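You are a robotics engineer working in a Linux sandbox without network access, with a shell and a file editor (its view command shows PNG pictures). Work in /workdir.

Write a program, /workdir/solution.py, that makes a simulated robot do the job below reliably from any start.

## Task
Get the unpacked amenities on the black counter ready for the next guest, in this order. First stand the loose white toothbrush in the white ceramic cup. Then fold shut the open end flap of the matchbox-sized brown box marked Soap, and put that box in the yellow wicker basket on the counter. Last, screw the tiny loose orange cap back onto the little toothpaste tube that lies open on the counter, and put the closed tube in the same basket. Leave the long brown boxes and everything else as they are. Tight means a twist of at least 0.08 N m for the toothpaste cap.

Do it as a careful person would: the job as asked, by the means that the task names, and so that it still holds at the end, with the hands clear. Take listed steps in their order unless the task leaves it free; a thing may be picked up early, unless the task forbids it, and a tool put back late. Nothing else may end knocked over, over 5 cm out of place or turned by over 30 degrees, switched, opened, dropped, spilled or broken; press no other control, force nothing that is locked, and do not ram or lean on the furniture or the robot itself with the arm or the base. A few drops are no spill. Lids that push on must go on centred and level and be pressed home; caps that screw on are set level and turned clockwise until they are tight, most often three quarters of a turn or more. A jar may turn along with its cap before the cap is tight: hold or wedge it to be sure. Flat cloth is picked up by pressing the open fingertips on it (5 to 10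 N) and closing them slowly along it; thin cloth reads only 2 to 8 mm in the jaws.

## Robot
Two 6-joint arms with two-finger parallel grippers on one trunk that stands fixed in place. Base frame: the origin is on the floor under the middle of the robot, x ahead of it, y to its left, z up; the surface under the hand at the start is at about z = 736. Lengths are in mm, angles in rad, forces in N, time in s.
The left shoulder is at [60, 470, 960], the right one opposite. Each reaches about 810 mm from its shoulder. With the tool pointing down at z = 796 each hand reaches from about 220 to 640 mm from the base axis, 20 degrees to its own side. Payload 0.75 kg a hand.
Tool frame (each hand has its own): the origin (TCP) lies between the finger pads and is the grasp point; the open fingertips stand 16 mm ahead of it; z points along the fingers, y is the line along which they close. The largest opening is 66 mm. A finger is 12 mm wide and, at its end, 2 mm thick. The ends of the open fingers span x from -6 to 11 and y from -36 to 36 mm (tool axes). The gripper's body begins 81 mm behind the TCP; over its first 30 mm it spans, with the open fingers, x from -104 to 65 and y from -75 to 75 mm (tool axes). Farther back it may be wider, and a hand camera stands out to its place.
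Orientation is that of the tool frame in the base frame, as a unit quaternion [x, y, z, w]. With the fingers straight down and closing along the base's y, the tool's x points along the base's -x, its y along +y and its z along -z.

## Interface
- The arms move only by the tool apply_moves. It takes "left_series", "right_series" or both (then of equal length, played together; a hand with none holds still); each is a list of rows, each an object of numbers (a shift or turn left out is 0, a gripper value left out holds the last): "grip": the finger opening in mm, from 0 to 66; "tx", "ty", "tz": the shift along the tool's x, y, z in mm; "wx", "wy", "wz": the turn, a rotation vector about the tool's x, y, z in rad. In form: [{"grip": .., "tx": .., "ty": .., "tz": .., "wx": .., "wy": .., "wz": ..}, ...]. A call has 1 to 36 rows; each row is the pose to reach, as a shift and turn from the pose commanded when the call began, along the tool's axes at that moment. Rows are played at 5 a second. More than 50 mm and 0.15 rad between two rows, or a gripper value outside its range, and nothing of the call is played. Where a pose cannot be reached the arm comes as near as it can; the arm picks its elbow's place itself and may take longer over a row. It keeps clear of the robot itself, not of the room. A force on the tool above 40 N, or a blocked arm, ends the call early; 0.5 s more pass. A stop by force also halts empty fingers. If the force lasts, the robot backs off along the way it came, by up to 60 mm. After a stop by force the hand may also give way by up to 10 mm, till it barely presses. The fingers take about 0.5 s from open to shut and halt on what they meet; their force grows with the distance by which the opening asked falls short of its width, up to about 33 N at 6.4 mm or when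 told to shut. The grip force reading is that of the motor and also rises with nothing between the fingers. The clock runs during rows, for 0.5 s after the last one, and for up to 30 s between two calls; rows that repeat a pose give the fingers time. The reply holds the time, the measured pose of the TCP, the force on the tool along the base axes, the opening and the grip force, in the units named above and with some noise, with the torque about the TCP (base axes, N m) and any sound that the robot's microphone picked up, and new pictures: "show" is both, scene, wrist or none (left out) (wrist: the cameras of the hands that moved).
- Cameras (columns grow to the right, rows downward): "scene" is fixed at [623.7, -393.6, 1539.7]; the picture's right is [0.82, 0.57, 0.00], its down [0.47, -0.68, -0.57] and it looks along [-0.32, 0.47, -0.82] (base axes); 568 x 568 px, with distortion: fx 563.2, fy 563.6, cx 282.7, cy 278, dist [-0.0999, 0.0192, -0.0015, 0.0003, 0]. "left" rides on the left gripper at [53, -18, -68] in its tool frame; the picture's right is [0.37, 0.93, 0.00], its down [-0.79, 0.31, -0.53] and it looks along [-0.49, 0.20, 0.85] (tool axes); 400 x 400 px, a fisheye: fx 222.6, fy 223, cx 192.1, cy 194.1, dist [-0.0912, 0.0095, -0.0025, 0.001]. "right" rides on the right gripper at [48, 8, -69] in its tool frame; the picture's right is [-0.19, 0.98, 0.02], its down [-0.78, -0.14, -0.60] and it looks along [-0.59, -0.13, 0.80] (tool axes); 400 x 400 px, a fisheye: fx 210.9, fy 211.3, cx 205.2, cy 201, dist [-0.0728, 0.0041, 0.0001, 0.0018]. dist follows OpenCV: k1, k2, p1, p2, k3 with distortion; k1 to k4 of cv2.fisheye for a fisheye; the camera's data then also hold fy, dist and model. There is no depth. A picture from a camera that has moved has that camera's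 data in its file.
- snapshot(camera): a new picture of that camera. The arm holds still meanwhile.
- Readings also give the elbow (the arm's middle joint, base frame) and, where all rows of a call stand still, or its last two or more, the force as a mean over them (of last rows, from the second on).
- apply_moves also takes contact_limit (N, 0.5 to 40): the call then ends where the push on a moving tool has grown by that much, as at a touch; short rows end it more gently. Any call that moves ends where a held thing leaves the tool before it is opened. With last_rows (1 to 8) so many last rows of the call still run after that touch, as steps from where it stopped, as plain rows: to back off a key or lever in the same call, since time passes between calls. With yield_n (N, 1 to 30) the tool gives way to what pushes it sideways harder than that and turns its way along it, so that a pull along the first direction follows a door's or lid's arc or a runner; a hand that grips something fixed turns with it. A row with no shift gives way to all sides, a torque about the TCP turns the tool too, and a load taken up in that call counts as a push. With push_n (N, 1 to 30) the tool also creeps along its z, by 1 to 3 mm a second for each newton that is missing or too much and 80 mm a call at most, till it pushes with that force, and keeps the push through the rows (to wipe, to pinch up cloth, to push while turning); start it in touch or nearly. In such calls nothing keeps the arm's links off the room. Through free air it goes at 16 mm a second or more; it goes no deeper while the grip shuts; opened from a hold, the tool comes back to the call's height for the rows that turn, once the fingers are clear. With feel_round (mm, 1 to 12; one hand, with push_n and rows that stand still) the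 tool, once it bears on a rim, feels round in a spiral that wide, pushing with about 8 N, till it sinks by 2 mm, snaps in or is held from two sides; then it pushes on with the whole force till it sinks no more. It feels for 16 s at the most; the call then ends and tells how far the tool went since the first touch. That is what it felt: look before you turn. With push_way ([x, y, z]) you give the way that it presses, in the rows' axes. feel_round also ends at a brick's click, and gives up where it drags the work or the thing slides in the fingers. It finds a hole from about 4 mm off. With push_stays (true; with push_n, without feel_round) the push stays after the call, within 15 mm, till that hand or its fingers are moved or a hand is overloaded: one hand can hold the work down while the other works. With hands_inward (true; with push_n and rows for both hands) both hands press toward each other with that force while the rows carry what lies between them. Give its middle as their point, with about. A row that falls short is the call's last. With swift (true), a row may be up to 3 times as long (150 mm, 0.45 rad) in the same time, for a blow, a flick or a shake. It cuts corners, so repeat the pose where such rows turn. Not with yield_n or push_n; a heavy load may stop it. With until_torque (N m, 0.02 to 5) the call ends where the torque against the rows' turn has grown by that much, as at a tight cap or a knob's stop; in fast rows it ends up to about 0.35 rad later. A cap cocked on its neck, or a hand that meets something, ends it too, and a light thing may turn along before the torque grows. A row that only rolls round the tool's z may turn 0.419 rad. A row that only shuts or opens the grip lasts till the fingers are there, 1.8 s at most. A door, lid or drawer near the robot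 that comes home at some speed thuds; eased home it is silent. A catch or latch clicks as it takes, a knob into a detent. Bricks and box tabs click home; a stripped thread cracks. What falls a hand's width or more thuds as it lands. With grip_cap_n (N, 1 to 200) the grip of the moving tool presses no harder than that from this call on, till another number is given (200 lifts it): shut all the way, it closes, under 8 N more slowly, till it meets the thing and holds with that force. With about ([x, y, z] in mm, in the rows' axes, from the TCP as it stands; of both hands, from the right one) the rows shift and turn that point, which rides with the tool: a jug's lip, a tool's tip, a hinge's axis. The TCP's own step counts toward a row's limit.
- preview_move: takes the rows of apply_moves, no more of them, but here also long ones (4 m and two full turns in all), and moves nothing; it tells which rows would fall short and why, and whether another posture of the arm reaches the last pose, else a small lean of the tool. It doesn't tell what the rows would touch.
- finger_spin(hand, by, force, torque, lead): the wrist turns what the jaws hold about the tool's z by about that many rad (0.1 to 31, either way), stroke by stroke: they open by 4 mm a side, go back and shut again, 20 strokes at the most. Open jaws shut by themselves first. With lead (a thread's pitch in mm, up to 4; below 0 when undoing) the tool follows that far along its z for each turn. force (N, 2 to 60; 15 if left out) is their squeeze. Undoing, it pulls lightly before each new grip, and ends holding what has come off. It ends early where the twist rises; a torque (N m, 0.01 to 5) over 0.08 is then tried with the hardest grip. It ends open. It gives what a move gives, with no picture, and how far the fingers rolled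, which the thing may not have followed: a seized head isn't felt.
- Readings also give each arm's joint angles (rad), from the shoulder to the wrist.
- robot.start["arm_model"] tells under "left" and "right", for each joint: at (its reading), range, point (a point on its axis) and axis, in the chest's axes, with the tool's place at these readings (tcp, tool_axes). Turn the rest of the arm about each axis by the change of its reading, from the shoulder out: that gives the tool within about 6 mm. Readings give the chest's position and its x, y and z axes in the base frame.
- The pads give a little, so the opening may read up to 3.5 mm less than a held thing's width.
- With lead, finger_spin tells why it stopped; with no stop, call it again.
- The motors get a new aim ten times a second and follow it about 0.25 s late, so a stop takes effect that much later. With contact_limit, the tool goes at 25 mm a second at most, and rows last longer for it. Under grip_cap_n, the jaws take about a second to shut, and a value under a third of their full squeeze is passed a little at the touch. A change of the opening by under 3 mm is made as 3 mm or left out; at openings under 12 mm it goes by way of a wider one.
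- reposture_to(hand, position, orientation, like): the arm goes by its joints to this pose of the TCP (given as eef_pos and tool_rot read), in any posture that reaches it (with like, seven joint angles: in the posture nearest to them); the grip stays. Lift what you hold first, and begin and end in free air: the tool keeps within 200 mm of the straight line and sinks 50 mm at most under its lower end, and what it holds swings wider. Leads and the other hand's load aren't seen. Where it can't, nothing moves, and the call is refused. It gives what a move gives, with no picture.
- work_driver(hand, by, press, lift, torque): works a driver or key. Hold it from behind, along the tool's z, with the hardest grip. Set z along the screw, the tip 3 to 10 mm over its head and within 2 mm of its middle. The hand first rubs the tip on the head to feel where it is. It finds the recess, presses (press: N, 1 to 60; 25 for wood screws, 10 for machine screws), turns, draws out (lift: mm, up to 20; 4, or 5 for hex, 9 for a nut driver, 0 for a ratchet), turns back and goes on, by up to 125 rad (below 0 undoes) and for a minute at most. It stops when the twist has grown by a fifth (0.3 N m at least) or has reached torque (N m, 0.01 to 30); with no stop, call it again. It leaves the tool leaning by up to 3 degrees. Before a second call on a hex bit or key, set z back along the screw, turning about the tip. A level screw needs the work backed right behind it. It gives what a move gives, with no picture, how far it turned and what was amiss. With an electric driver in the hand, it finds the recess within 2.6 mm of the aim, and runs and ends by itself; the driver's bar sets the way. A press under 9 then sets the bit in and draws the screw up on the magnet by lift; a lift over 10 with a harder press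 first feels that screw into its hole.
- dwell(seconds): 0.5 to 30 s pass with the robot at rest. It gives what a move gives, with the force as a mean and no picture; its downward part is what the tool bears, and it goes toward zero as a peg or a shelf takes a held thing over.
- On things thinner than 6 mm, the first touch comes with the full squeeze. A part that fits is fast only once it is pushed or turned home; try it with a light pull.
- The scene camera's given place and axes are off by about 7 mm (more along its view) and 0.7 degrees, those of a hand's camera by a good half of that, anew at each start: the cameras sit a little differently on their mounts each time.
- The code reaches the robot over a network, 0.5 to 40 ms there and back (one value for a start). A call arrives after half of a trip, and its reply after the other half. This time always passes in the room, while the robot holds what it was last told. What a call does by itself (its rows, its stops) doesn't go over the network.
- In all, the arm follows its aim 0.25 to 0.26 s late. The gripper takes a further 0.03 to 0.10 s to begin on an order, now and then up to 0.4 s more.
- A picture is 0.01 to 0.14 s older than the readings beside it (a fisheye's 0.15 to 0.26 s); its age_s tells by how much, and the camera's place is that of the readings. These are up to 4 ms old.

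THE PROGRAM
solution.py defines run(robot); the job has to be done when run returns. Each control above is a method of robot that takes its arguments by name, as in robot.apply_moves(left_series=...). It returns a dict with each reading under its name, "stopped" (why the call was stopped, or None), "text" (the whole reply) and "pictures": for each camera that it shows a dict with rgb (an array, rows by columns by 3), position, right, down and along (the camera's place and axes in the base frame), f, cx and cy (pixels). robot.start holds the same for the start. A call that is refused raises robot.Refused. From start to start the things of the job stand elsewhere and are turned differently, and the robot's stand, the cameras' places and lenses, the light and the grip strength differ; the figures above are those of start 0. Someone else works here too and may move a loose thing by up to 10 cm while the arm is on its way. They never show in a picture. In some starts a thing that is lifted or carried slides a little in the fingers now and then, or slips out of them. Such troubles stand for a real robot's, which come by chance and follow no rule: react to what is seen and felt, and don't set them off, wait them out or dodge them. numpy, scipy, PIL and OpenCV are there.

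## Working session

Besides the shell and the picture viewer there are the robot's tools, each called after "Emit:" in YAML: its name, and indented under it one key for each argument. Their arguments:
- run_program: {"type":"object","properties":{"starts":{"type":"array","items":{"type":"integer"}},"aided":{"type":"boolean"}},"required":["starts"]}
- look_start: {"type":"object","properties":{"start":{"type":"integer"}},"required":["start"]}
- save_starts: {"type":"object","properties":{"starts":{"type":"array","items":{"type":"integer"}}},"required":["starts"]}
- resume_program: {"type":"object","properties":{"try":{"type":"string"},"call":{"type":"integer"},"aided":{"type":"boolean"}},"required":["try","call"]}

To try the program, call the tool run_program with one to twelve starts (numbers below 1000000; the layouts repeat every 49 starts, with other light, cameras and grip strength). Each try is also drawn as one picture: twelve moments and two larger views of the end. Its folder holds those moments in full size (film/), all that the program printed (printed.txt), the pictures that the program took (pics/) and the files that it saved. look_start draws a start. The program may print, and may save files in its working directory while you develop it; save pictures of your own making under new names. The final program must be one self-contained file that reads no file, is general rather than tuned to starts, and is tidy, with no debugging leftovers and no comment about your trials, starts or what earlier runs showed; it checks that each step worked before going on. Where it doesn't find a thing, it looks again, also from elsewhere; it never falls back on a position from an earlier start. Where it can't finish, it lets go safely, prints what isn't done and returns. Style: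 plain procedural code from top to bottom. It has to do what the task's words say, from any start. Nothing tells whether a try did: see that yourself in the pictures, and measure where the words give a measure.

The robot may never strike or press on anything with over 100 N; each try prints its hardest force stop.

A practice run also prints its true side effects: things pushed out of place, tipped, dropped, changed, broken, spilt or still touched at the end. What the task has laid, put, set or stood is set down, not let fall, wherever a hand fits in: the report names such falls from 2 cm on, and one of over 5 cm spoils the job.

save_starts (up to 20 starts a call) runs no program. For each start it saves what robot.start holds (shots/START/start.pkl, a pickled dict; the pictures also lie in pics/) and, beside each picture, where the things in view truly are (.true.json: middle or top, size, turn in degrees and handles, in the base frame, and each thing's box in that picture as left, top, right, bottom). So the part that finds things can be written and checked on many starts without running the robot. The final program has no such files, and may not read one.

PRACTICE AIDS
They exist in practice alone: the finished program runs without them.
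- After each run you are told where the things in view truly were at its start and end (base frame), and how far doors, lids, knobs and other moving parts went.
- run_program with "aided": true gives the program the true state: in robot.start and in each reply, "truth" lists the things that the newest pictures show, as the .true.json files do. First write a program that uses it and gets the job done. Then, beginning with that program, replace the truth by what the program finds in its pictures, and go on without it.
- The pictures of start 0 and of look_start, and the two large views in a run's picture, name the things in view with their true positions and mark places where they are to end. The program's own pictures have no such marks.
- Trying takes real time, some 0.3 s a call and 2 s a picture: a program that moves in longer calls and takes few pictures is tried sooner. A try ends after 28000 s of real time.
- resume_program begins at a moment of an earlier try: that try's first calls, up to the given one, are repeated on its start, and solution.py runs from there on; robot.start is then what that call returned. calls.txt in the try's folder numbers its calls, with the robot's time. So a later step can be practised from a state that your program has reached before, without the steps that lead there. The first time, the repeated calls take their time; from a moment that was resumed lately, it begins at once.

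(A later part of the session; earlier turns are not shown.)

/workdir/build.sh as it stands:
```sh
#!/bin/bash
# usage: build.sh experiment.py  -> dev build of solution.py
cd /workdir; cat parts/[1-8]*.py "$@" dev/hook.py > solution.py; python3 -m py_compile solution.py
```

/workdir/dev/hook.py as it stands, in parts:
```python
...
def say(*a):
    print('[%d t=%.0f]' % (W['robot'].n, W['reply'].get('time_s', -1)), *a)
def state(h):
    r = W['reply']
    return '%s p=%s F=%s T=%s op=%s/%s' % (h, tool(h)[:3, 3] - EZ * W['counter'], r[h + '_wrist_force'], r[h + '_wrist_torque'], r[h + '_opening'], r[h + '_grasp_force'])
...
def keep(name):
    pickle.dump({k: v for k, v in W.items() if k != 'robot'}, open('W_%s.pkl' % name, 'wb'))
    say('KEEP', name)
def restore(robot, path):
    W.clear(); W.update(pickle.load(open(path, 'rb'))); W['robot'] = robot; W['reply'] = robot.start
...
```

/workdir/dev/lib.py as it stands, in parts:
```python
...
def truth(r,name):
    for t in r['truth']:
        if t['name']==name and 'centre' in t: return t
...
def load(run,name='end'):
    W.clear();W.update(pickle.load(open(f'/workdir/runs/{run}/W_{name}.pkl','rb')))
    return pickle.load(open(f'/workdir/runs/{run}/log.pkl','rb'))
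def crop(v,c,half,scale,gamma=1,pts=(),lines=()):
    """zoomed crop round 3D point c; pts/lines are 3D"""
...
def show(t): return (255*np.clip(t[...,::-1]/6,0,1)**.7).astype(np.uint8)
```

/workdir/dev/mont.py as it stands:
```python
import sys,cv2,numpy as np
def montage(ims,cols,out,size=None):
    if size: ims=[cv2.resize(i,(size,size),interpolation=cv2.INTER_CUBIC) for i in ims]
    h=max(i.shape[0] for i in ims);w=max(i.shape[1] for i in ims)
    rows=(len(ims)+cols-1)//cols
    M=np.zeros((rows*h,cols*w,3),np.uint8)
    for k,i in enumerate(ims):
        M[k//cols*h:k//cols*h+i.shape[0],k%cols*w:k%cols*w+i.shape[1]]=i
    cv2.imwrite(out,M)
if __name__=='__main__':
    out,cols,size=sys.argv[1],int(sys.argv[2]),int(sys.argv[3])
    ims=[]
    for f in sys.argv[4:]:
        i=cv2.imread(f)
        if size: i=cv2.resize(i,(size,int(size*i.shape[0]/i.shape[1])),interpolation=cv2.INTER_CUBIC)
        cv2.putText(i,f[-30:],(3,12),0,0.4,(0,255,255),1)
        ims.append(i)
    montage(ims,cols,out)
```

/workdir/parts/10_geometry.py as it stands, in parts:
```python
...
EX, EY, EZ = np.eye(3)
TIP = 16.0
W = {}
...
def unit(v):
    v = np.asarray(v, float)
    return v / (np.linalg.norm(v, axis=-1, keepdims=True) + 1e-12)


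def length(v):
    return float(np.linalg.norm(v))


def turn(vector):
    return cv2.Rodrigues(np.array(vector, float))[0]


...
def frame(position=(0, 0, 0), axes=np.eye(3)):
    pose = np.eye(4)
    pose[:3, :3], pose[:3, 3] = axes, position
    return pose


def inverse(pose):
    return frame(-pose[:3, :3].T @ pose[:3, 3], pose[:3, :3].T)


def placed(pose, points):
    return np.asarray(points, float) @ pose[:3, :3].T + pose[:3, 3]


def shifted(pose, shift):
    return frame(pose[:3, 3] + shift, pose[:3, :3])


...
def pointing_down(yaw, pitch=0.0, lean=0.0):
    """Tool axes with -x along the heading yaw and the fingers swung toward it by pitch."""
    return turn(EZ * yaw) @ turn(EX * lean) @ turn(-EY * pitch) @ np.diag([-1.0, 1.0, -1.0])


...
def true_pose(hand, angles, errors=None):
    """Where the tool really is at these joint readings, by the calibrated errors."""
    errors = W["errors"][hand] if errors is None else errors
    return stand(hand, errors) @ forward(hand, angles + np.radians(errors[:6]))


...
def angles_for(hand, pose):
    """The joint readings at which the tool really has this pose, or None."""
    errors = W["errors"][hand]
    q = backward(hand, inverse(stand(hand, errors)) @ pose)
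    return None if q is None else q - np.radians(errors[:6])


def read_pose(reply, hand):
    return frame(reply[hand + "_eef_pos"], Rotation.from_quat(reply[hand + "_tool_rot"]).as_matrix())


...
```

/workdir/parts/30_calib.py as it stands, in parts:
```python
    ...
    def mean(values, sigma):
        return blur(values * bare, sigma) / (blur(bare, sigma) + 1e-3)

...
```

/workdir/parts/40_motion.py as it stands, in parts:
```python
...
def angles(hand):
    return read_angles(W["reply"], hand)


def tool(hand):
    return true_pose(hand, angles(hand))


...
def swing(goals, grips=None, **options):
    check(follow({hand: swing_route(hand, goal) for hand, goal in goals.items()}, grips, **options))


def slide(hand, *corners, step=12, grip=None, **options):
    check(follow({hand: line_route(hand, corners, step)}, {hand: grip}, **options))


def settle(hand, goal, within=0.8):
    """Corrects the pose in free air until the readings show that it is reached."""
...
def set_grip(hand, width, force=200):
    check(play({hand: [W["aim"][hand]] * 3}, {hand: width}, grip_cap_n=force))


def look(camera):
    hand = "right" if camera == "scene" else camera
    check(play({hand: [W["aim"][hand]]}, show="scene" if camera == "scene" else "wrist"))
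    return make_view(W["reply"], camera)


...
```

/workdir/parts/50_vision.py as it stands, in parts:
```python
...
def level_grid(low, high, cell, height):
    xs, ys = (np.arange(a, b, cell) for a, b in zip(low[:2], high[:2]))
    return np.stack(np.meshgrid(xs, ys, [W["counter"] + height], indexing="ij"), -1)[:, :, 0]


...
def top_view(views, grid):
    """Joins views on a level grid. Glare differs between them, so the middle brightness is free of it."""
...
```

```bash
cd /workdir && cat dev/hook.py && cat dev/lib.py && ls . exp dev runs shots shots/0 shots/0/pics && cat shots/0/pics/*scene.true.json | head -c 3000
```

```text
# ---- development only
import pickle, time, traceback
np.set_printoptions(suppress=True, linewidth=200, precision=2)
LOG = []
class Spy:
    def __init__(s, robot):
        s.r = robot; s.start = robot.start; s.Refused = robot.Refused; s.n = 0
        LOG.append(('start', {}, robot.start))
    def __getattr__(s, name):
        def call(**kw):
            r = getattr(s.r, name)(**kw); s.n += 1
            LOG.append((name, kw, r))
            extra = {k: v for k, v in r.items() if not k.startswith(('left_', 'right_', 'chest')) and k not in ('text', 'time_s', 'truth', 'pictures', 'stops so far') and 'joints allow' not in k and v}
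            if extra: print('  [%d]' % s.n, extra)
            return r
        return call
def say(*a):
    print('[%d t=%.0f]' % (W['robot'].n, W['reply'].get('time_s', -1)), *a)
def state(h):
    r = W['reply']
    return '%s p=%s F=%s T=%s op=%s/%s' % (h, tool(h)[:3, 3] - EZ * W['counter'], r[h + '_wrist_force'], r[h + '_wrist_torque'], r[h + '_opening'], r[h + '_grasp_force'])
def truth(name, r=None):
    for t in (r or W['reply']).get('truth', []):
        if t['name'] == name and 'centre' in t and ('flap' not in name or t['centre'][0] < 640 or t['now'] > 1): return t
def keep(name):
    pickle.dump({k: v for k, v in W.items() if k != 'robot'}, open('W_%s.pkl' % name, 'wb'))
    say('KEEP', name)
def restore(robot, path):
    W.clear(); W.update(pickle.load(open(path, 'rb'))); W['robot'] = robot; W['reply'] = robot.start
_run = run
def run(robot):
    try:
        _run(Spy(robot))
    except Exception:
        print(traceback.format_exc())
    finally:
        pickle.dump(LOG, open('log.pkl', 'wb'))
        keep('end')
        print('\n' * 2600)
import glob,pickle,sys,time,json,os
for f in sorted(glob.glob('/workdir/parts/*.py')): exec(compile(open(f).read(),f,'exec'))
sys.path.insert(0,'/workdir/dev')
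from mont import montage
np.set_printoptions(suppress=True,linewidth=200,precision=2)
def offline(start):
    W.clear();W['arm']={h:read_arm(start,h) for h in HANDS};W['errors']={'left':np.zeros(len(ARM_SPREAD)),'right':np.zeros(len(ARM_SPREAD)),'scene':np.zeros(6)};W['counter']=736.;W['reply']=start
def truth(r,name):
    for t in r['truth']:
        if t['name']==name and 'centre' in t: return t
def aims(L):
    A={h:read_pose(L[0][2],h) for h in HANDS};out=[]
    for n,k,r in L:
        for h in HANDS:
            if h+'_series' in k and n=='apply_moves':
                w=k[h+'_series'][-1];v=[w.get(a,0) for a in ROW_KEYS];A[h]=read_pose(r,h) if r['stopped'] else A[h]@frame(v[:3],turn(v[3:]))
        out.append(dict(A))
    return out
def load(run,name='end'):
    W.clear();W.update(pickle.load(open(f'/workdir/runs/{run}/W_{name}.pkl','rb')))
    return pickle.load(open(f'/workdir/runs/{run}/log.pkl','rb'))
def crop(v,c,half,scale,gamma=1,pts=(),lines=()):
    """zoomed crop round 3D point c; pts/lines are 3D"""
    u=pixels(v,np.array(c,float)) if len(c)==3 else np.array(c,float);n=int(2*half*scale)
    M=np.array([[scale,0,n/2-scale*u[0]],[0,scale,n/2-scale*u[1]]])
    im=cv2.warpAffine(v['picture']['rgb'][...,::-1].copy(),M,(n,n),flags=cv2.INTER_CUBIC)
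    im=(255*(im/255.)**gamma).astype(np.uint8)
    f=lambda P:np.round((pixels(v,np.array(P,float))-u)*scale+n/2).astype(np.int32)
    for p in (f(pts) if len(pts) else ()):cv2.circle(im,tuple(map(int,p)),1,(0,0,255),-1)
    for l in lines:cv2.polylines(im,[f(l)],False,(0,255,0),1)
    return im
def allviews(L,n=None):
    return [dict(make_view(r,c),i=i) for i,(_,_,r) in enumerate(L[:n]) for c in r['pictures'] if 'time_s' in r]
def show(t): return (255*np.clip(t[...,::-1]/6,0,1)**.7).astype(np.uint8)
.:
__pycache__
build.sh
dev
exp
parts
pics
runs
shots
solution.py
start0

dev:
an1.py
an2.py
an3.py
an4.py
an5.py
an6.py
base0.py
cam.py
hook.py
kin.py
lib.py
mont.py
reg.py
summ.py

exp:
e1.py
e2.py

runs:
002_start0
003_start0
004_start0
004_start1
004_start2
005_start0
005_start5
006_start2

shots:
0
1
10
11
12
13
14
15
16
17
18
19
2
3
4
5
6
7
8
9

shots/0:
pics
start.pkl

shots/0/pics:
000_left.json
000_left.png
000_left.true.json
000_right.json
000_right.png
000_right.true.json
000_scene.json
000_scene.png
000_scene.true.json
{"time_s": 0.0, "things": [{"name": "toothbrush", "centre": [408.0, -126.0, 743.0], "size": [177.0, 10.0, 12.0], "yaw": -18.0, "tilt": 0, "foot_top_z": [736.0, 749.0], "box": [222, 349, 296, 437]}, {"name": "toothbrush cup", "top": [565.0, -154.0, 742.0], "size": [40.0, 40.0], "yaw": -86.0}, {"name": "right end flap", "centre": [313.0, 146.0, 757.0], "handles": [[313.0, 144.0, 759.0]], "moves": "turns", "axis": [-0.99, 0.12, 0.0], "pivot": [314.0, 154.0, 752.0], "now": 121.2, "shut_open": [0.0, 165.0], "box": [294, 231, 314, 245]}, {"name": "soap box", "centre": [317.0, 180.0, 744.0], "size": [51.0, 37.0, 16.0], "yaw": -97.0, "tilt": 0, "foot_top_z": [736.0, 752.0], "box": [298, 215, 332, 248]}, {"name": "counter basket", "centre": [539.0, 101.0,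 771.0], "size": [206.0, 212.0, 70.0], "yaw": 82.0, "tilt": 0, "foot_top_z": [736.0, 806.0], "box": [342, 255, 481, 376]}, {"name": "toothpaste tube", "centre": [339.0, -27.0, 743.0], "size": [19.0, 13.0, 65.0], "yaw": 4.0, "tilt": 90, "foot_top_z": [736.0, 750.0], "box": [246, 302, 273, 336]}, {"name": "toothpaste cap", "centre": [310.0, -42.0, 742.0], "size": [11.0, 11.0, 11.0], "yaw": -67.0, "tilt": 0, "foot_top_z": [736.0, 748.0], "box": [234, 313, 242, 323]}, {"name": "shampoo bottle cap", "centre": [585.0, 262.0, 804.0], "size": [22.0, 22.0, 15.0], "yaw": -46.0, "tilt": 0, "foot_top_z": [797.0, 812.0], "box": [473, 239, 488, 255]}, {"name": "toothbrush cup", "centre": [565.0, -154.0, 786.0], "size": [72.0, 70.0, 100.0], "yaw": -86.0, "tilt": 0, "foot_top_z": [736.0, 836.0], "box": [314, 414, 373, 487]}, {"name": "body wash bottle cap", "centre": [595.0, 323.0, 804.0], "size": [22.0, 22.0, 15.0], "yaw": -58.0, "tilt": 0, "foot_top_z": [797.0, 812.0], "box": [492, 219, 507, 234]}, {"name": "small shampoo bottle", "centre": [585.0, 262.0, 772.0], "size": [27.0, 27.0, 72.0], "yaw": -46.0, "tilt": 0, "foot_top_z": [736.0, 808.0], "box": [463, 248, 486, 276]}, {"name": "lotion bottle cap", "centre": [576.0, 392.0, 804.0], "size": [22.0, 22.0, 15.0], "yaw": -55.0, "tilt": 0, "foot_top_z": [797.0, 812.0], "box": [496, 190, 511, 205]}]}
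```

View /workdir/start0/pics/000_scene.png

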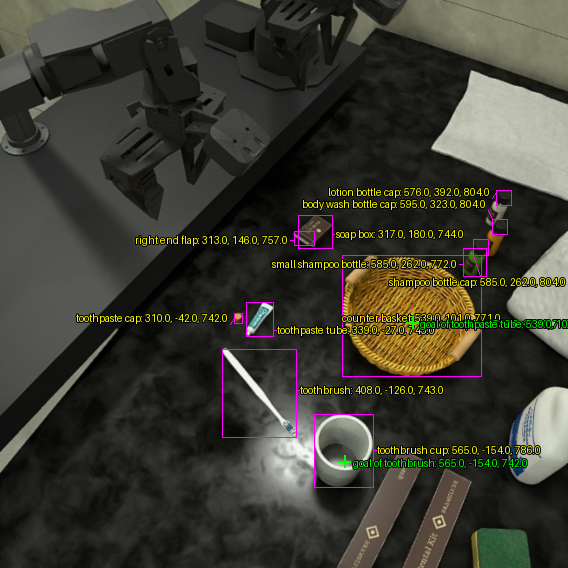

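```bash
cd /workdir && cat exp/e2.py && cat dev/mont.py && ls runs/005_start0 && cat runs/005_start0/calls.txt | head -30 && python3 -c "
exec(open('/workdir/dev/lib.py').read())
L=load('005_start0','cal')
print(L[9][2]['text'])
print([k for k in L[9][2]])
"
```

```text
def run(robot):
    begin(robot)
    views = [make_view(robot.start, c) for c in ('scene', 'left', 'right')] + tour(TOUR)
    say('cal', calibrate(views), len(W['views']), W['counter'])
    keep('cal')
    z = W['counter']; r = np.radians
    W['extra'] = X = {}
    swing({'left': frame((330, 200, z + 200), pointing_down(-1)), 'right': frame((380, -120, z + 150), pointing_down(0))})
    b = np.array(truth('soap box', robot.start)['centre'])
    swing({'left': frame((b[0] - 35, b[1] - 25, z + 100), pointing_down(r(-10), r(40)))})
    slide('left', frame((b[0] - 35, b[1] - 25, z + 30), pointing_down(r(-10), r(40))))
    X['side'] = look('left')
    slide('left', shifted(tool('left'), EZ * 80))
    swing({'left': frame((b[0], b[1] - 35, z + 100), pointing_down(r(90), r(-20)))})
    slide('left', frame((b[0], b[1] - 60, z + 50), pointing_down(r(90), r(0))))
    X['front'] = look('left')
    slide('left', shifted(tool('left'), EZ * 100))
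    swing({'left': frame((380, 50, z + 170), pointing_down(r(-70), r(60)))})
    for k, (yaw, g) in enumerate(((0, 66), (0, 0), (90, 12))):
        swing({'left': frame((400, 20, z + 160), pointing_down(r(-90), r(60))), 'right': frame((400, -50, z + 160), pointing_down(r(yaw)))}, {'right': g})
        X['f%d' % k] = look('left')
    swing({'left': frame((380, 300, z + 200), pointing_down(r(-70), r(20)))})
    swing({'right': frame((530, 0, z + 130), pointing_down(r(45), r(40)))}, {'right': 12})
    X['own'] = look('right')
import sys,cv2,numpy as np
def montage(ims,cols,out,size=None):
    if size: ims=[cv2.resize(i,(size,size),interpolation=cv2.INTER_CUBIC) for i in ims]
    h=max(i.shape[0] for i in ims);w=max(i.shape[1] for i in ims)
    rows=(len(ims)+cols-1)//cols
    M=np.zeros((rows*h,cols*w,3),np.uint8)
    for k,i in enumerate(ims):
        M[k//cols*h:k//cols*h+i.shape[0],k%cols*w:k%cols*w+i.shape[1]]=i
    cv2.imwrite(out,M)
if __name__=='__main__':
    out,cols,size=sys.argv[1],int(sys.argv[2]),int(sys.argv[3])
    ims=[]
    for f in sys.argv[4:]:
        i=cv2.imread(f)
        if size: i=cv2.resize(i,(size,int(size*i.shape[0]/i.shape[1])),interpolation=cv2.INTER_CUBIC)
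        cv2.putText(i,f[-30:],(3,12),0,0.4,(0,255,255),1)
        ims.append(i)
    montage(ims,cols,out)
W_cal.pkl
W_end.pkl
calls.txt
film
film.png
log.pkl
pics
printed.txt
solution.py
1 4.2 s apply_moves
2 7.5 s apply_moves
3 10.3 s apply_moves
4 13.3 s apply_moves
5 16.3 s apply_moves
6 19.2 s apply_moves
7 23.0 s apply_moves
8 26.2 s apply_moves
9 40.8 s apply_moves
10 42.2 s apply_moves
11 43.8 s apply_moves
12 45.9 s apply_moves
13 47.3 s apply_moves
14 48.2 s apply_moves
15 49.2 s apply_moves
16 51.3 s apply_moves
17 54.5 s apply_moves
18 55.5 s apply_moves
19 57.4 s apply_moves
20 62.0 s apply_moves
21 62.7 s apply_moves
22 63.7 s apply_moves
23 64.6 s apply_moves
24 65.6 s apply_moves
25 66.5 s apply_moves
26 67.5 s apply_moves
27 69.6 s apply_moves
28 71.4 s apply_moves
29 72.3 s apply_moves
30 74.3 s apply_moves
time_s: 40.8
left_eef_pos: [330.1, 209.9, 892.0]
left_tool_rot: [0.539, 0.842, -0.016, -0.017]
left_wrist_force: [11.3, -12.4, -3.3]
left_wrist_torque: [-0.2, -0.39, -0.06]
left_opening: 66.0
left_grasp_force: 0.1
left_joint angles: [0.747, 0.209, 0.0, 1.883, 0.042, 1.079, -0.412]
left_elbow: [148.8, 388.0, 1241.2]
right_eef_pos: [333.3, -189.5, 889.0]
right_tool_rot: [-0.524, 0.851, 0.0, 0.025]
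right_wrist_force: [11.3, 11.6, -3.8]
right_wrist_torque: [0.19, -0.3, 0.06]
right_opening: 66.0
right_grasp_force: 0.0
right_joint angles: [0.805, 0.218, 0.0, 1.881, -0.016, 0.993, -0.293]
right_elbow: [144.9, -380.8, 1239.9]
left joints allow a turn about the tool's z of: [2.618, -3.316]
right joints allow a turn about the tool's z of: [3.316, -2.793]
chest position: [0.1, -0.0, 960.0]
chest axes: [[1.0, 0.0, 0.0], [0.0, 1.0, 0.0], [0.0, 0.0, 1.0]]
['stopped', 'text', 'time_s', 'left_eef_pos', 'left_tool_rot', 'left_wrist_force', 'left_wrist_torque', 'left_opening', 'left_grasp_force', 'left_joint angles', 'left_elbow', 'right_eef_pos', 'right_tool_rot', 'right_wrist_force', 'right_wrist_torque', 'right_opening', 'right_grasp_force', 'right_joint angles', 'right_elbow', "left joints allow a turn about the tool's z of", "right joints allow a turn about the tool's z of", 'chest position', 'chest axes', 'truth', 'pictures']
```

```bash
cd /workdir && cat > /tmp/a.py <<'E'
exec(open('/workdir/dev/lib.py').read())
ims=[]
for run in ('005_start0','005_start5','006_start2'):
    L=load(run,'cal')
    g=level_grid((240,-400),(740,320),1.5,10)
    t=time.time();T=top_view(W['views'],g);print(time.time()-t,len(W['views']))
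    ims.append(show(T))
L=load('005_start0','cal')
ims.append(show(top_view(W['views'][:1],level_grid((240,-400),(740,320),1.5,10))))
montage(ims,2,'/tmp/a.png')
E
python3 /tmp/a.py
```

```text
0.5407218933105469 19
0.4859335422515869 19
0.49158358573913574 19
```

View /tmp/a.png

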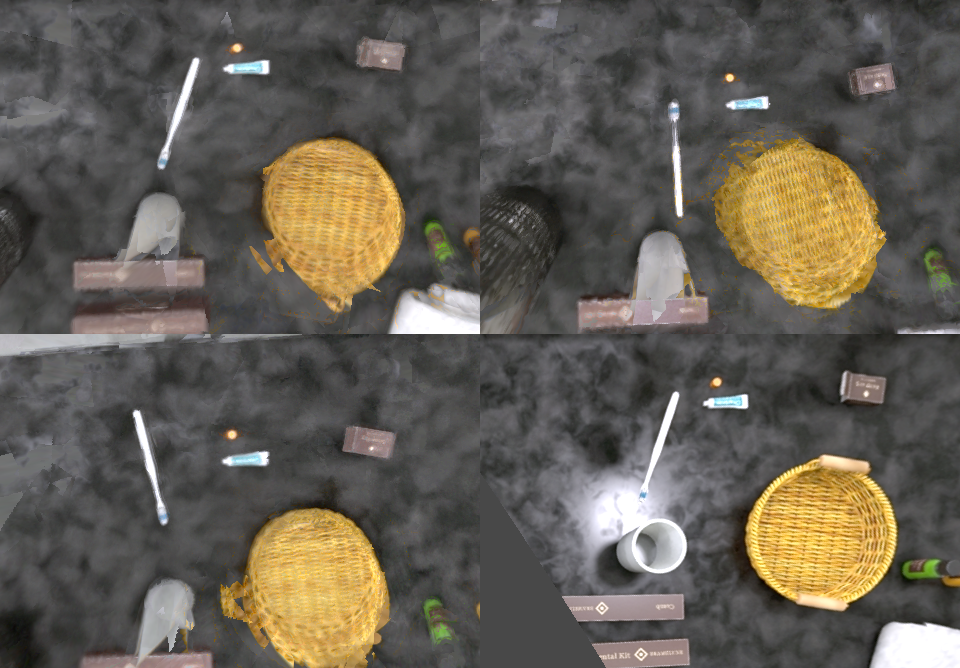

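```bash
cd /workdir && cat > /tmp/a.py <<'E'
exec(open('/workdir/dev/lib.py').read())
L=load('005_start0','cal')
ims=[]
for name,h in (('toothpaste tube',7),('toothpaste cap',8),('soap box',16)):
    c=np.array(truth(L[0][2],name)['centre'])
    half=45 if name!='toothpaste cap' else 15
    g=level_grid(c-half,c+half,half/150,h)
    T=top_view(W['views'],g)
    m=(T.mean(2)>3.5) if 'tube' in name else (T[...,0]-T[...,2]>(2 if 'cap' in name else .35))
    n,lab,st,_=cv2.connectedComponentsWithStats(m.astype(np.uint8));k=1+st[1:,4].argmax()
    P=g[lab==k][:,:2].astype(np.float32)
    print(name,c,cv2.minAreaRect(P),P.mean(0),np.linalg.eigh(np.cov(P.T))[1][:,1])
    ims.append(show(T*.6))
montage(ims,3,'/tmp/a.png');print(W['counter'])
E
python3 /tmp/a.py
```

```text
toothpaste tube [339. -27. 743.] ((339.6000061035156, -30.599998474121094), (67.80000305175781, 21.0), 90.0) [340.74 -26.31] [-0.05  1.  ]
toothpaste cap [310. -42. 742.] ((312.3309326171875, -47.25175476074219), (12.981904983520508, 14.327818870544434), 28.49563217163086) [311.51 -46.84] [0. 1.]
soap box [317. 180. 744.] ((324.5050354003906, 169.3679962158203), (64.63004302978516, 43.34809112548828), 80.01258850097656) [324.15 168.45] [0.13 0.99]
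737.1804994807763
```

View /tmp/a.png

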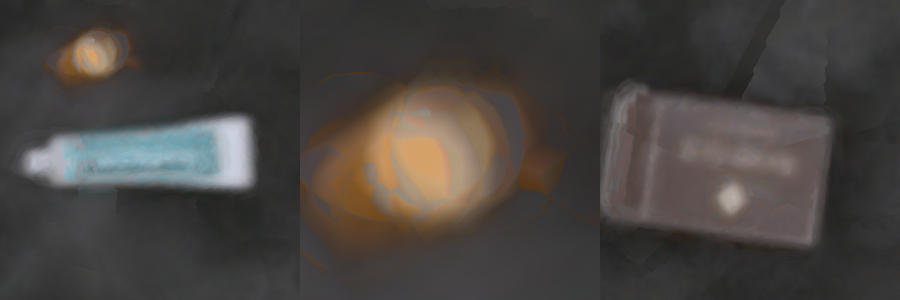

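```bash
cd /workdir && cat > exp/e3.py <<'E'
def run(robot):
    restore(robot, '/workdir/runs/005_start0/W_cal.pkl')
    z = W['counter']; r = np.radians
    W['X'] = X = {}
    neck = np.array([342.3, -64.0, z + 6.5]); way = unit([0.035, -1, 0])
    cap = np.array([311, -43.5, z])
    swing({'left': frame((330, 200, z + 200), pointing_down(r(90))), 'right': frame((cap[0], cap[1], z + 100), pointing_down(r(0)))}, {'left': 36, 'right': 26})
    g = frame(cap + EZ * (TIP + 2.5), pointing_down(r(0)))
    slide('right', shifted(g, EZ * 25)); settle('right', shifted(g, EZ * 25))
    X['cap0'] = look('right')
    slide('right', g, step=6); settle('right', g); say(state('right'))
    X['cap1'] = look('right')
    set_grip('right', 0, 15); say(state('right'))
    X['cap2'] = look('right')
    slide('right', shifted(g, EZ * 100))
    X['cap3'] = look('right'); say(state('right'), truth('toothpaste cap'))
    swing({'right': frame((350, -250, z + 170), pointing_down(r(90), r(40)))})
    A = pointing_down(np.arctan2(-way[1], -way[0]), r(-25))
    pad = np.array([2.5, 0, 11.5])
    g = frame(neck - way * 23 - A @ pad, A)
    swing({'left': shifted(g, EZ * 100)})
    slide('left', shifted(g, EZ * 25)); settle('left', shifted(g, EZ * 25))
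    X['t0'] = look('left')
    slide('left', g, step=6); settle('left', g); say(state('left'))
    X['t1'] = look('left')
    set_grip('left', 0, 12); say(state('left'))
    X['t2'] = look('left')
    W['neck'] = inverse(tool('left')) @ frame(neck, np.column_stack([-EZ, np.cross(way, -EZ), way]))
    slide('left', shifted(g, EZ * 100))
    X['t3'] = look('left'); say(state('left'), truth('toothpaste tube'))
    keep('held')
    R = frame((350, 0, z + 150), pointing_down(r(90), r(55)))
    N = R @ frame(EZ * 30, np.diag([-1., 1, -1]))
    swing({'left': N @ inverse(W['neck']), 'right': R @ frame(-EZ * 50)})
    settle('left', N @ inverse(W['neck']))
    slide('right', R); settle('right', R)
    say(state('left'), state('right'), angles('left'), angles('right'))
    X['m0'] = look('left'); say(truth('toothpaste tube'), truth('toothpaste cap'))
    X['m1'] = look('right'); X['m2'] = look('scene')
    keep('mate')
E
./build.sh exp/e3.py
```

```text
(no output)
```

Emit:
resume_program:
  try: "005_start0"
  call: 8
  aided: true

```text
start 0: the program ran to its end; ended at 78 s after 29 calls; force stops 0; side effects: toothpaste is still touched; toothpaste/cap is still touched; picture: runs/007_start0/film.png
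truly, at the start (base frame, mm): toothbrush middle [408.0, -126.0, 743.0], turned -18.0 degrees; toothbrush cup top [565.0, -154.0, 742.0], turned -86.0 degrees; right end flap middle [313.0, 146.0, 757.0], turned to 121.2 degrees (shut 0.0, open 165.0); soap box middle [317.0, 180.0, 744.0], turned -97.0 degrees; counter basket middle [539.0, 101.0, 771.0], turned 82.0 degrees; toothpaste tube middle [339.0, -27.0, 743.0], turned 4.0 degrees; toothpaste cap middle [310.0, -42.0, 742.0], turned -67.0 degrees; shampoo bottle cap middle [585.0, 262.0, 804.0], turned -46.0 degrees; toothbrush cup middle [565.0, -154.0, 786.0], turned -86.0 degrees; body wash bottle cap middle [595.0, 323.0, 804.0], turned -58.0 degrees; small shampoo bottle middle [585.0, 262.0, 772.0], turned -46.0 degrees; lotion bottle cap middle [576.0, 392.0, 804.0], turned -55.0 degrees
truly, at the end (base frame, mm): toothbrush middle [408.0, -126.0, 743.0], turned -18.0 degrees; toothbrush cup top [565.0, -154.0, 742.0], turned -86.0 degrees; right end flap middle [313.0, 146.0, 757.0], turned to 121.2 degrees (shut 0.0, open 165.0); soap box middle [317.0, 180.0, 744.0], turned -97.0 degrees; counter basket middle [539.0, 101.0, 771.0], turned 82.0 degrees; toothpaste tube middle [338.0, -25.0, 840.0], turned 5.0 degrees; toothpaste cap middle [352.0, -237.0, 905.0], turned 15.0 degrees; toothbrush cup middle [565.0, -154.0, 786.0], turned -86.0 degrees; small steel bin middle [597.0, -411.0, 816.0], turned -86.0 degrees; left end flap middle [647.0, -86.0, 742.0], turned to -0.0 degrees (shut 0.0, open 165.0); comb box middle [651.0, -182.0, 742.0], turned 92.0 degrees; shampoo bottle cap middle [585.0, 262.0, 804.0], turned -46.0 degrees; small shampoo bottle middle [585.0, 262.0, 772.0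], turned -46.0 degrees; travel dental kit box middle [721.0, -177.0, 746.0], turned -86.0 degrees; body wash bottle cap middle [595.0, 323.0, 804.0], turned -58.0 degrees; small body wash bottle middle [595.0, 323.0, 772.0], turned -58.0 degrees
truly, parts that move: right end flap turns from 0 (shut) to 165 (open) degrees: 121.2 at the start, 121.2 to 121.2 on the way, 121.2 at the end; spray bottle trigger turns from 0 (shut) to 20 (open) degrees: -0 at the start, -0 to -0 on the way, -0 at the end; left end flap turns from 0 (shut) to 165 (open) degrees: -0 at the start, -0 to -0 on the way, -0 at the end; right end flap turns from 0 (shut) to 165 (open) degrees: 121.2 at the start, 121.2 to 121.2 on the way, 121.2 at the end; right end flap turns from 0 (shut) to 165 (open) degrees: -0 at the start, -0 to -0 on the way, -0 at the end
```

```bash
cd /workdir && grep -av '^$' runs/007_start0/printed.txt | cut -c1-330; cat > /tmp/a.py <<'E'
exec(open('/workdir/dev/lib.py').read())
L=load('007_start0')
ims=[]
for k,v in W['X'].items():
    if v['camera']=='scene':continue
    c=placed(true_pose(v['camera'],v['angles']),[0,0,15])
    i=crop(v,c,75,1.7,.7);cv2.putText(i,k,(3,12),0,.5,(0,255,255));ims.append(i)
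montage(ims,4,'/tmp/a.png')
E
python3 /tmp/a.py
```

```text
[6 t=43] right p=[311.52 -43.57  18.41] F=[2.6, 4.4, 4.6] T=[-0.28, 0.25, -0.04] op=26.1/0.0
[8 t=46] right p=[310.89 -44.14  16.54] F=[3.9, 8.0, 6.3] T=[-0.41, 0.14, -0.02] op=10.6/15.1
[11 t=50] right p=[309.94 -44.3  113.28] F=[-1.5, -1.7, -9.3] T=[0.28, -0.22, 0.05] op=10.6/14.5 {'name': 'toothpaste cap', 'centre': [309.0, -41.0, 839.0], 'size': [11.0, 11.0, 11.0], 'yaw': -67.0, 'tilt': 1, 'foot_top_z': [833.0, 844.0]}
[24 t=70] left p=[340.63 -33.87  15.93] F=[-7.2, 9.0, -1.0] T=[0.03, 0.17, -0.04] op=36.0/0.1
[26 t=74] left p=[341.98 -34.84  17.09] F=[-7.7, 11.0, 0.2] T=[-0.26, -0.27, 0.21] op=13.2/9.5
[29 t=78] left p=[340.91 -32.87 113.59] F=[-1.0, 3.3, -9.4] T=[-0.31, -0.26, 0.14] op=13.2/9.9 {'name': 'toothpaste tube', 'centre': [338.0, -25.0, 840.0], 'size': [19.0, 13.0, 65.0], 'yaw': 5.0, 'tilt': 90, 'foot_top_z': [833.0, 847.0]}
[29 t=78] KEEP held
Traceback (most recent call last):
  File "solution.py", line 637, in run
    _run(Spy(robot))
    ~~~~^^^^^^^^^^^^
  File "solution.py", line 598, in run
    swing({'left': N @ inverse(W['neck']), 'right': R @ frame(-EZ * 50)})
    ~~~~~^^^^^^^^^^^^^^^^^^^^^^^^^^^^^^^^^^^^^^^^^^^^^^^^^^^^^^^^^^^^^^^^
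  File "solution.py", line 473, in swing
    check(follow({hand: swing_route(hand, goal) for hand, goal in goals.items()}, grips, **options))
                        ~~~~~~~~~~~^^^^^^^^^^^^
  File "solution.py", line 446, in swing_route
    raise Trouble("a pose is out of the %s arm's reach" % hand)
<run_path>.Trouble: a pose is out of the left arm's reach
[29 t=78] KEEP end
```

View /tmp/a.png

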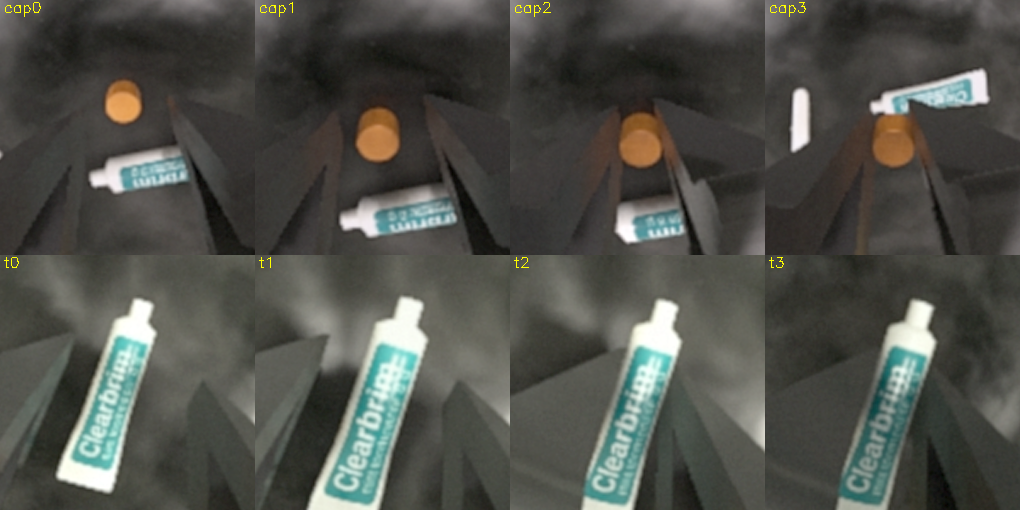

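```bash
cd /workdir && cat > exp/e4.py <<'E'
def run(robot):
    restore(robot, '/workdir/runs/007_start0/W_held.pkl')
    z = W['counter']; r = np.radians
    W['X'] = X = {}
    R0 = frame((350, 0, z + 150), pointing_down(r(90), r(55)))
    N = R0 @ frame(EZ * 26, np.diag([1., -1, -1]))
    R = R0 @ frame(axes=turn(EZ * r(-90)))
    say(R[:3, 0], angles_for('right', R), angles_for('left', N @ inverse(W['neck'])))
    swing({'left': N @ inverse(W['neck']), 'right': R @ frame(-EZ * 50)})
    settle('left', N @ inverse(W['neck']))
    slide('right', R); settle('right', R)
    say(state('left'), state('right'), angles('left'), angles('right'))
    X['m0'] = look('left'); say(truth('toothpaste tube'), truth('toothpaste cap'))
    X['m1'] = look('right'); X['m2'] = look('scene')
    R = R0 @ frame(axes=turn(EZ * r(0)))
    slide('right', R); settle('right', R)
    X['n0'] = look('left'); say(truth('toothpaste tube'), truth('toothpaste cap'))
    X['n1'] = look('right')
    W['R'] = R
    keep('mate')
E
./build.sh exp/e4.py; tail -3 runs/007_start0/calls.txt
```

```text
35 74.4 s apply_moves
36 77.2 s apply_moves
37 77.9 s apply_moves
```

Emit:
resume_program:
  try: "007_start0"
  call: 37
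  aided: true

```text
start 0: the program ran to its end; ended at 97 s after 10 calls; force stops 0; side effects: toothpaste is still touched; toothpaste/cap is still touched; picture: runs/008_start0/film.png
truly, at the start (base frame, mm): toothbrush middle [408.0, -126.0, 743.0], turned -18.0 degrees; toothbrush cup top [565.0, -154.0, 742.0], turned -86.0 degrees; right end flap middle [313.0, 146.0, 757.0], turned to 121.2 degrees (shut 0.0, open 165.0); soap box middle [317.0, 180.0, 744.0], turned -97.0 degrees; counter basket middle [539.0, 101.0, 771.0], turned 82.0 degrees; toothpaste tube middle [339.0, -27.0, 743.0], turned 4.0 degrees; toothpaste cap middle [310.0, -42.0, 742.0], turned -67.0 degrees; shampoo bottle cap middle [585.0, 262.0, 804.0], turned -46.0 degrees; toothbrush cup middle [565.0, -154.0, 786.0], turned -86.0 degrees; body wash bottle cap middle [595.0, 323.0, 804.0], turned -58.0 degrees; small shampoo bottle middle [585.0, 262.0, 772.0], turned -46.0 degrees; lotion bottle cap middle [576.0, 392.0, 804.0], turned -55.0 degrees
truly, at the end (base frame, mm): toothbrush middle [408.0, -126.0, 743.0], turned -18.0 degrees; toothbrush cup top [565.0, -154.0, 742.0], turned -86.0 degrees; right end flap middle [313.0, 146.0, 757.0], turned to 121.2 degrees (shut 0.0, open 165.0); soap box middle [317.0, 180.0, 744.0], turned -97.0 degrees; counter basket middle [539.0, 101.0, 771.0], turned 82.0 degrees; toothpaste tube middle [347.0, 52.0, 853.0], turned 1.0 degrees; toothpaste cap middle [345.0, 13.0, 880.0], turned 120.0 degrees; left end flap middle [320.0, 205.0, 744.0], turned to -0.0 degrees (shut 0.0, open 165.0); toothbrush cup middle [565.0, -154.0, 786.0], turned -86.0 degrees; shampoo bottle cap middle [585.0, 262.0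, 804.0], turned -46.0 degrees; small shampoo bottle middle [585.0, 262.0, 772.0], turned -46.0 degrees; left end flap middle [647.0, -86.0, 742.0], turned to -0.0 degrees (shut 0.0, open 165.0); body wash bottle cap middle [595.0, 323.0, 804.0], turned -58.0 degrees; small body wash bottle middle [595.0, 323.0, 772.0], turned -58.0 degrees; comb box middle [651.0, -182.0, 742.0], turned 92.0 degrees; right end flap middle [714.0, -80.0, 745.0], turned to -0.0 degrees (shut 0.0, open 165.0)
truly, parts that move: right end flap turns from 0 (shut) to 165 (open) degrees: 121.2 at the start, 121.2 to 121.2 on the way, 121.2 at the end; left end flap turns from 0 (shut) to 165 (open) degrees: -0 at the start, -0 to -0 on the way, -0 at the end; right end flap turns from 0 (shut) to 165 (open) degrees: 121.2 at the start, 121.2 to 121.2 on the way, 121.2 at the end; right end flap turns from 0 (shut) to 165 (open) degrees: -0 at the start, -0 to -0 on the way, -0 at the end; left end flap turns from 0 (shut) to 165 (open) degrees: -0 at the start, -0 to -0 on the way, -0 at the end; left end flap turns from 0 (shut) to 165 (open) degrees: -0 at the start, -0 to -0 on the way, -0 at the end
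```

```bash
cd /workdir && cat > dev/x.py <<'E'
exec(open('/workdir/dev/lib.py').read())
run=sorted(os.listdir('/workdir/runs'))[-1] if len(sys.argv)<2 or sys.argv[1]=='-' else sys.argv[1]
half=float(sys.argv[2]) if len(sys.argv)>2 else 75
cols=int(sys.argv[3]) if len(sys.argv)>3 else 4
os.system("grep -av '^$' /workdir/runs/%s/printed.txt | cut -c1-400"%run)
L=load(run)
ims=[]
for k,v in W['X'].items():
    c=placed(true_pose(v['camera'],v['angles']),[0,0,15]) if v['camera']!='scene' else tool('right')[:3,3]
    i=crop(v,c,half,1000/cols/2/half,.7);cv2.putText(i,k,(3,12),0,.5,(0,255,255));ims.append(i)
if ims:montage(ims,cols,'/tmp/a.png')
E
python3 dev/x.py - 75 5
```

```text
[0 t=78] [ 1. -0. -0.] [0.83 0.48 1.8  1.49 0.56 2.77] [0.65 0.48 1.99 1.83 0.8  0.76]
[7 t=95] left p=[350.52  50.59 127.13] F=[-11.3, 8.4, 6.1] T=[0.35, -0.17, 0.25] op=13.2/9.9 right p=[349.88  -0.62 149.78] F=[-2.6, -1.8, -8.5] T=[0.06, 0.09, 0.09] op=10.6/15.2 [0.65 0.48 1.99 1.84 0.8  0.75] [0.83 0.48 1.8  1.49 0.57 2.77]
[8 t=96] {'name': 'toothpaste tube', 'centre': [347.0, 52.0, 853.0], 'size': [19.0, 13.0, 65.0], 'yaw': 1.0, 'tilt': 55, 'foot_top_z': [829.0, 878.0]} {'name': 'toothpaste cap', 'centre': [345.0, 13.0, 880.0], 'size': [11.0, 11.0, 11.0], 'yaw': 120.0, 'tilt': 55, 'foot_top_z': [871.0, 889.0]}
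Traceback (most recent call last):
  File "solution.py", line 617, in run
    _run(Spy(robot))
    ~~~~^^^^^^^^^^^^
  File "solution.py", line 580, in run
    slide('right', R); settle('right', R)
    ~~~~~^^^^^^^^^^^^
  File "solution.py", line 477, in slide
    check(follow({hand: line_route(hand, corners, step)}, {hand: grip}, **options))
                        ~~~~~~~~~~^^^^^^^^^^^^^^^^^^^^^
  File "solution.py", line 463, in line_route
    raise Trouble("a path is out of the %s arm's reach" % hand)
<run_path>.Trouble: a path is out of the right arm's reach
[10 t=97] KEEP end
```

View /tmp/a.png

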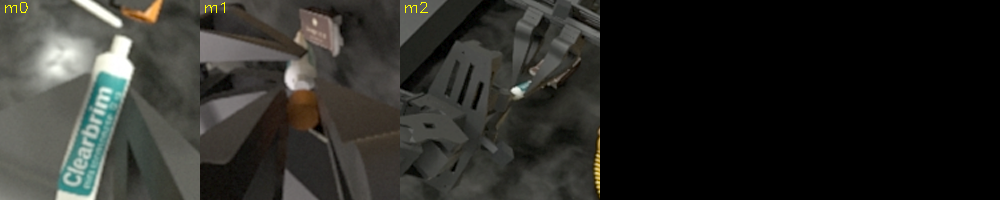

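```bash
cd /workdir && cat > /tmp/a.py <<'E'
exec(open('/workdir/dev/lib.py').read())
L=load('008_start0');X=W['X']
R=tool('right');N=tool('left')@W['neck']
print(inverse(R)@N)
ims=[]
for k in ('m0','m1'):
    v=X[k]
    ims.append(crop(v,N[:3,3],45,5,.7,pts=[placed(N,-EZ*d) for d in (0,5,10,20,30)],lines=[[placed(R,EZ*d) for d in (0,5,10,15,20,26)]]))
montage(ims,2,'/tmp/a.png')
E
python3 /tmp/a.py
```

```text
[[ 0.    1.   -0.01 -0.07]
 [ 1.   -0.   -0.01 -0.17]
 [-0.01 -0.01 -1.   25.72]
 [ 0.    0.    0.    1.  ]]
```

View /tmp/a.png

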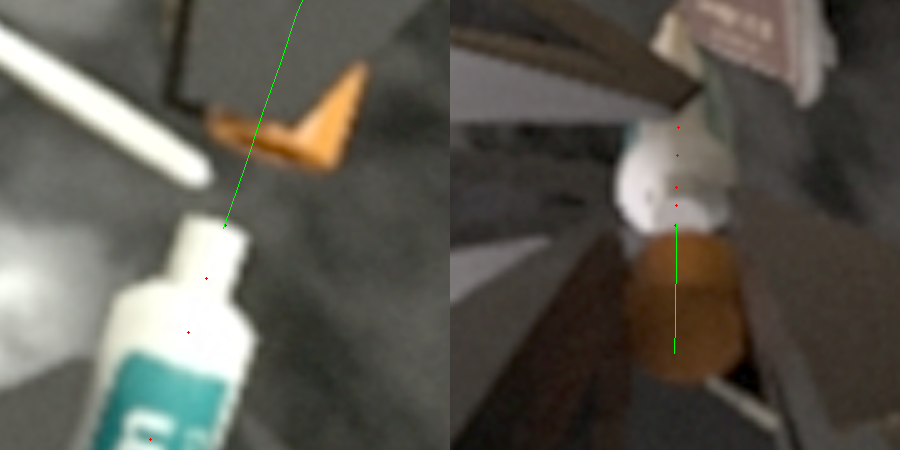

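```bash
cd /workdir && cat >> dev/hook.py <<'E'
def tc():
    a, b = truth('toothpaste tube'), truth('toothpaste cap')
    if a and b: return 'tube %s %s/%s cap %s %s/%s d=%.1f' % (a['centre'], a['yaw'], a['tilt'], b['centre'], b['yaw'], b['tilt'], length(np.subtract(a['centre'], b['centre'])))
E
cat > exp/e5.py <<'E'
def run(robot):
    restore(robot, '/workdir/runs/008_start0/W_end.pkl')
    z = W['counter']; r = np.radians
    W['X'] = X = {}
    R = tool('right') @ frame([1.8, -0.3, 0])
    for d in (6, 10, 13, 16, 19):
        slide('right', R @ frame(EZ * d), step=2, free=d < 8)
        if d < 8: settle('right', R @ frame(EZ * d), .5)
        X['d%d' % d] = look('left'); say(d, (inverse(R) @ tool('right'))[:3, 3], state('right'), state('left'), tc())
    X['r'] = look('right')
    for k in range(2):
        W['reply'] = robot.finger_spin(hand='right', by=4, force=15, torque=0.1, lead=1.5)
        say(W['reply']['text'][:300])
        W['aim']['right'] = read_pose(W['reply'], 'right')
        X['s%d' % k] = look('left'); say((inverse(R) @ tool('right'))[:3, 3], angles('right'), state('right'), state('left'), tc())
        X['sr%d' % k] = look('right')
E
./build.sh exp/e5.py; tail -1 runs/008_start0/calls.txt
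```

```text
47 97.0 s apply_moves
```

Emit:
resume_program:
  try: "008_start0"
  call: 47
  aided: true

```text
start 0: the program ran to its end; ended at 135 s after 22 calls; force stops 0; side effects: toothpaste is still touched; picture: runs/009_start0/film.png
truly, at the start (base frame, mm): toothbrush middle [408.0, -126.0, 743.0], turned -18.0 degrees; toothbrush cup top [565.0, -154.0, 742.0], turned -86.0 degrees; right end flap middle [313.0, 146.0, 757.0], turned to 121.2 degrees (shut 0.0, open 165.0); soap box middle [317.0, 180.0, 744.0], turned -97.0 degrees; counter basket middle [539.0, 101.0, 771.0], turned 82.0 degrees; toothpaste tube middle [339.0, -27.0, 743.0], turned 4.0 degrees; toothpaste cap middle [310.0, -42.0, 742.0], turned -67.0 degrees; shampoo bottle cap middle [585.0, 262.0, 804.0], turned -46.0 degrees; toothbrush cup middle [565.0, -154.0, 786.0], turned -86.0 degrees; body wash bottle cap middle [595.0, 323.0, 804.0], turned -58.0 degrees; small shampoo bottle middle [585.0, 262.0, 772.0], turned -46.0 degrees; lotion bottle cap middle [576.0, 392.0, 804.0], turned -55.0 degrees
truly, at the end (base frame, mm): toothbrush middle [408.0, -126.0, 743.0], turned -18.0 degrees; toothbrush cup top [565.0, -154.0, 742.0], turned -86.0 degrees; right end flap middle [313.0, 146.0, 757.0], turned to 121.2 degrees (shut 0.0, open 165.0); soap box middle [317.0, 180.0, 744.0], turned -97.0 degrees; counter basket middle [539.0, 101.0, 771.0], turned 82.0 degrees; toothpaste tube middle [345.0, 52.0, 849.0], turned 0.0 degrees; toothpaste cap middle [306.0, 111.0, 742.0], turned -6.0 degrees; left end flap middle [320.0, 205.0, 744.0], turned to -0.0 degrees (shut 0.0, open 165.0); toothbrush cup middle [565.0, -154.0, 786.0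], turned -86.0 degrees; shampoo bottle cap middle [585.0, 262.0, 804.0], turned -46.0 degrees; small shampoo bottle middle [585.0, 262.0, 772.0], turned -46.0 degrees; left end flap middle [647.0, -86.0, 742.0], turned to -0.0 degrees (shut 0.0, open 165.0); body wash bottle cap middle [595.0, 323.0, 804.0], turned -58.0 degrees; small body wash bottle middle [595.0, 323.0, 772.0], turned -58.0 degrees; comb box middle [651.0, -182.0, 742.0], turned 92.0 degrees; right end flap middle [714.0, -80.0, 745.0], turned to -0.0 degrees (shut 0.0, open 165.0)
truly, parts that move: right end flap turns from 0 (shut) to 165 (open) degrees: 121.2 at the start, 121.2 to 121.2 on the way, 121.2 at the end; left end flap turns from 0 (shut) to 165 (open) degrees: -0 at the start, -0 to -0 on the way, -0 at the end; right end flap turns from 0 (shut) to 165 (open) degrees: 121.2 at the start, 121.2 to 121.2 on the way, 121.2 at the end; left end flap turns from 0 (shut) to 165 (open) degrees: -0 at the start, -0 to -0 on the way, -0 at the end; left end flap turns from 0 (shut) to 165 (open) degrees: -0 at the start, -0 to -0 on the way, -0 at the end; right end flap turns from 0 (shut) to 165 (open) degrees: -0 at the start, -0 to -0 on the way, -0 at the end
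```

```bash
cd /workdir && python3 dev/x.py - 95 5
```

```text
[7 t=104] 6 [0.67 0.92 6.67] right p=[353.13   5.36 147.15] F=[-1.5, -2.8, -5.7] T=[0.17, 0.18, 0.13] op=10.6/15.4 left p=[350.62  50.48 127.32] F=[-11.3, 8.6, 4.9] T=[0.41, -0.15, 0.23] op=13.2/9.4 tube [347.0, 52.0, 853.0] 1.0/55 cap [348.0, 19.0, 878.0] 126.0/55 d=41.4
[9 t=106] 10 [ 1.76 -2.84  9.35] right p=[354.21   9.7  148.74] F=[-9.9, -11.9, 5.5] T=[-0.16, -0.15, -0.08] op=10.6/15.1 left p=[350.6   50.6  126.53] F=[-10.5, 8.6, 4.4] T=[0.25, -0.12, 0.24] op=13.2/9.9 tube [346.0, 52.0, 853.0] 1.0/55 cap [349.0, 24.0, 879.0] 127.0/55 d=38.3
[11 t=109] 13 [ 3.71 -3.38 11.37] right p=[356.16  11.67 148.04] F=[-8.7, -15.7, 6.8] T=[0.05, 0.13, 0.39] op=10.6/15.4 left p=[351.52  51.6  125.04] F=[-8.5, 10.1, 3.5] T=[0.06, -0.01, 0.13] op=13.2/9.6 tube [347.0, 53.0, 851.0] 1.0/55 cap [351.0, 25.0, 879.0] 127.0/56 d=39.8
[13 t=111] 16 [ 3.67 -2.08 13.05] right p=[356.13  12.32 146.02] F=[-5.6, -13.3, 7.9] T=[0.05, 0.13, 0.37] op=10.6/15.2 left p=[351.15  52.39 122.86] F=[-11.3, 11.5, 3.6] T=[0.15, -0.02, 0.23] op=13.2/9.9 tube [347.0, 54.0, 849.0] 1.0/55 cap [351.0, 26.0, 876.0] 126.0/56 d=39.1
[15 t=114] 19 [ 6.31 -3.86 15.08] right p=[358.77  15.   146.35] F=[-6.7, -16.0, 7.1] T=[0.01, 0.2, 0.38] op=10.6/14.6 left p=[353.1   54.04 121.96] F=[-10.9, 13.0, 2.6] T=[0.02, 0.01, 0.15] op=13.2/9.6 tube [349.0, 55.0, 848.0] 2.0/52 cap [354.0, 29.0, 877.0] 126.0/56 d=39.3
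  [17] {'stopped': 'the grip shut on nothing', 'heard': 'thud'}
[17 t=130] time_s: 129.6
left_eef_pos: [367.0, 59.4, 875.7]
left_tool_rot: [0.617, -0.578, 0.378, 0.377]
left_wrist_force: [-2.1, 1.4, -0.4]
left_mean force: [-1.99, 1.09, -0.02]
left_wrist_torque: [-0.08, 0.03, 0.03]
left_opening: 13.2
left_grasp_force: 9.4
left_joint angles: [0.653, 0.489, 0.0, 1.986, 1.829,
[18 t=130] [ 5.13  0.34 14.45] [0.84 0.53 1.75 1.51 0.55 3.07] right p=[357.6   12.1  143.24] F=[5.5, 3.3, -0.7] T=[0.03, 0.13, 0.32] op=0.0/5.7 left p=[349.18  50.44 123.5 ] F=[-2.4, 1.0, -0.3] T=[-0.04, 0.05, 0.01] op=13.2/9.6 tube [345.0, 52.0, 849.0] 0.0/52 cap [306.0, 111.0, 742.0] -6.0/180 d=128.3
  [20] {'stopped': 'the jaws are shut, and hold nothing'}
[20 t=133] time_s: 133.2
left_eef_pos: [367.0, 59.4, 875.7]
left_tool_rot: [0.617, -0.578, 0.378, 0.377]
left_wrist_force: [-1.9, 0.9, 0.5]
left_mean force: [-1.85, 1.14, 0.21]
left_wrist_torque: [-0.03, 0.03, 0.03]
left_opening: 13.2
left_grasp_force: 9.9
left_joint angles: [0.653, 0.489, 0.0, 1.986, 1.829, 0
[21 t=134] [ 5.13  0.34 14.45] [0.84 0.53 1.75 1.51 0.55 3.07] right p=[357.6   12.1  143.24] F=[5.2, 4.2, -0.1] T=[0.08, 0.1, 0.32] op=0.0/6.2 left p=[349.18  50.44 123.5 ] F=[-2.6, 1.1, 0.8] T=[-0.05, 0.02, 0.0] op=13.2/9.6 tube [345.0, 52.0, 849.0] 0.0/52 cap [306.0, 111.0, 742.0] -6.0/180 d=128.3
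[22 t=135] KEEP end
```

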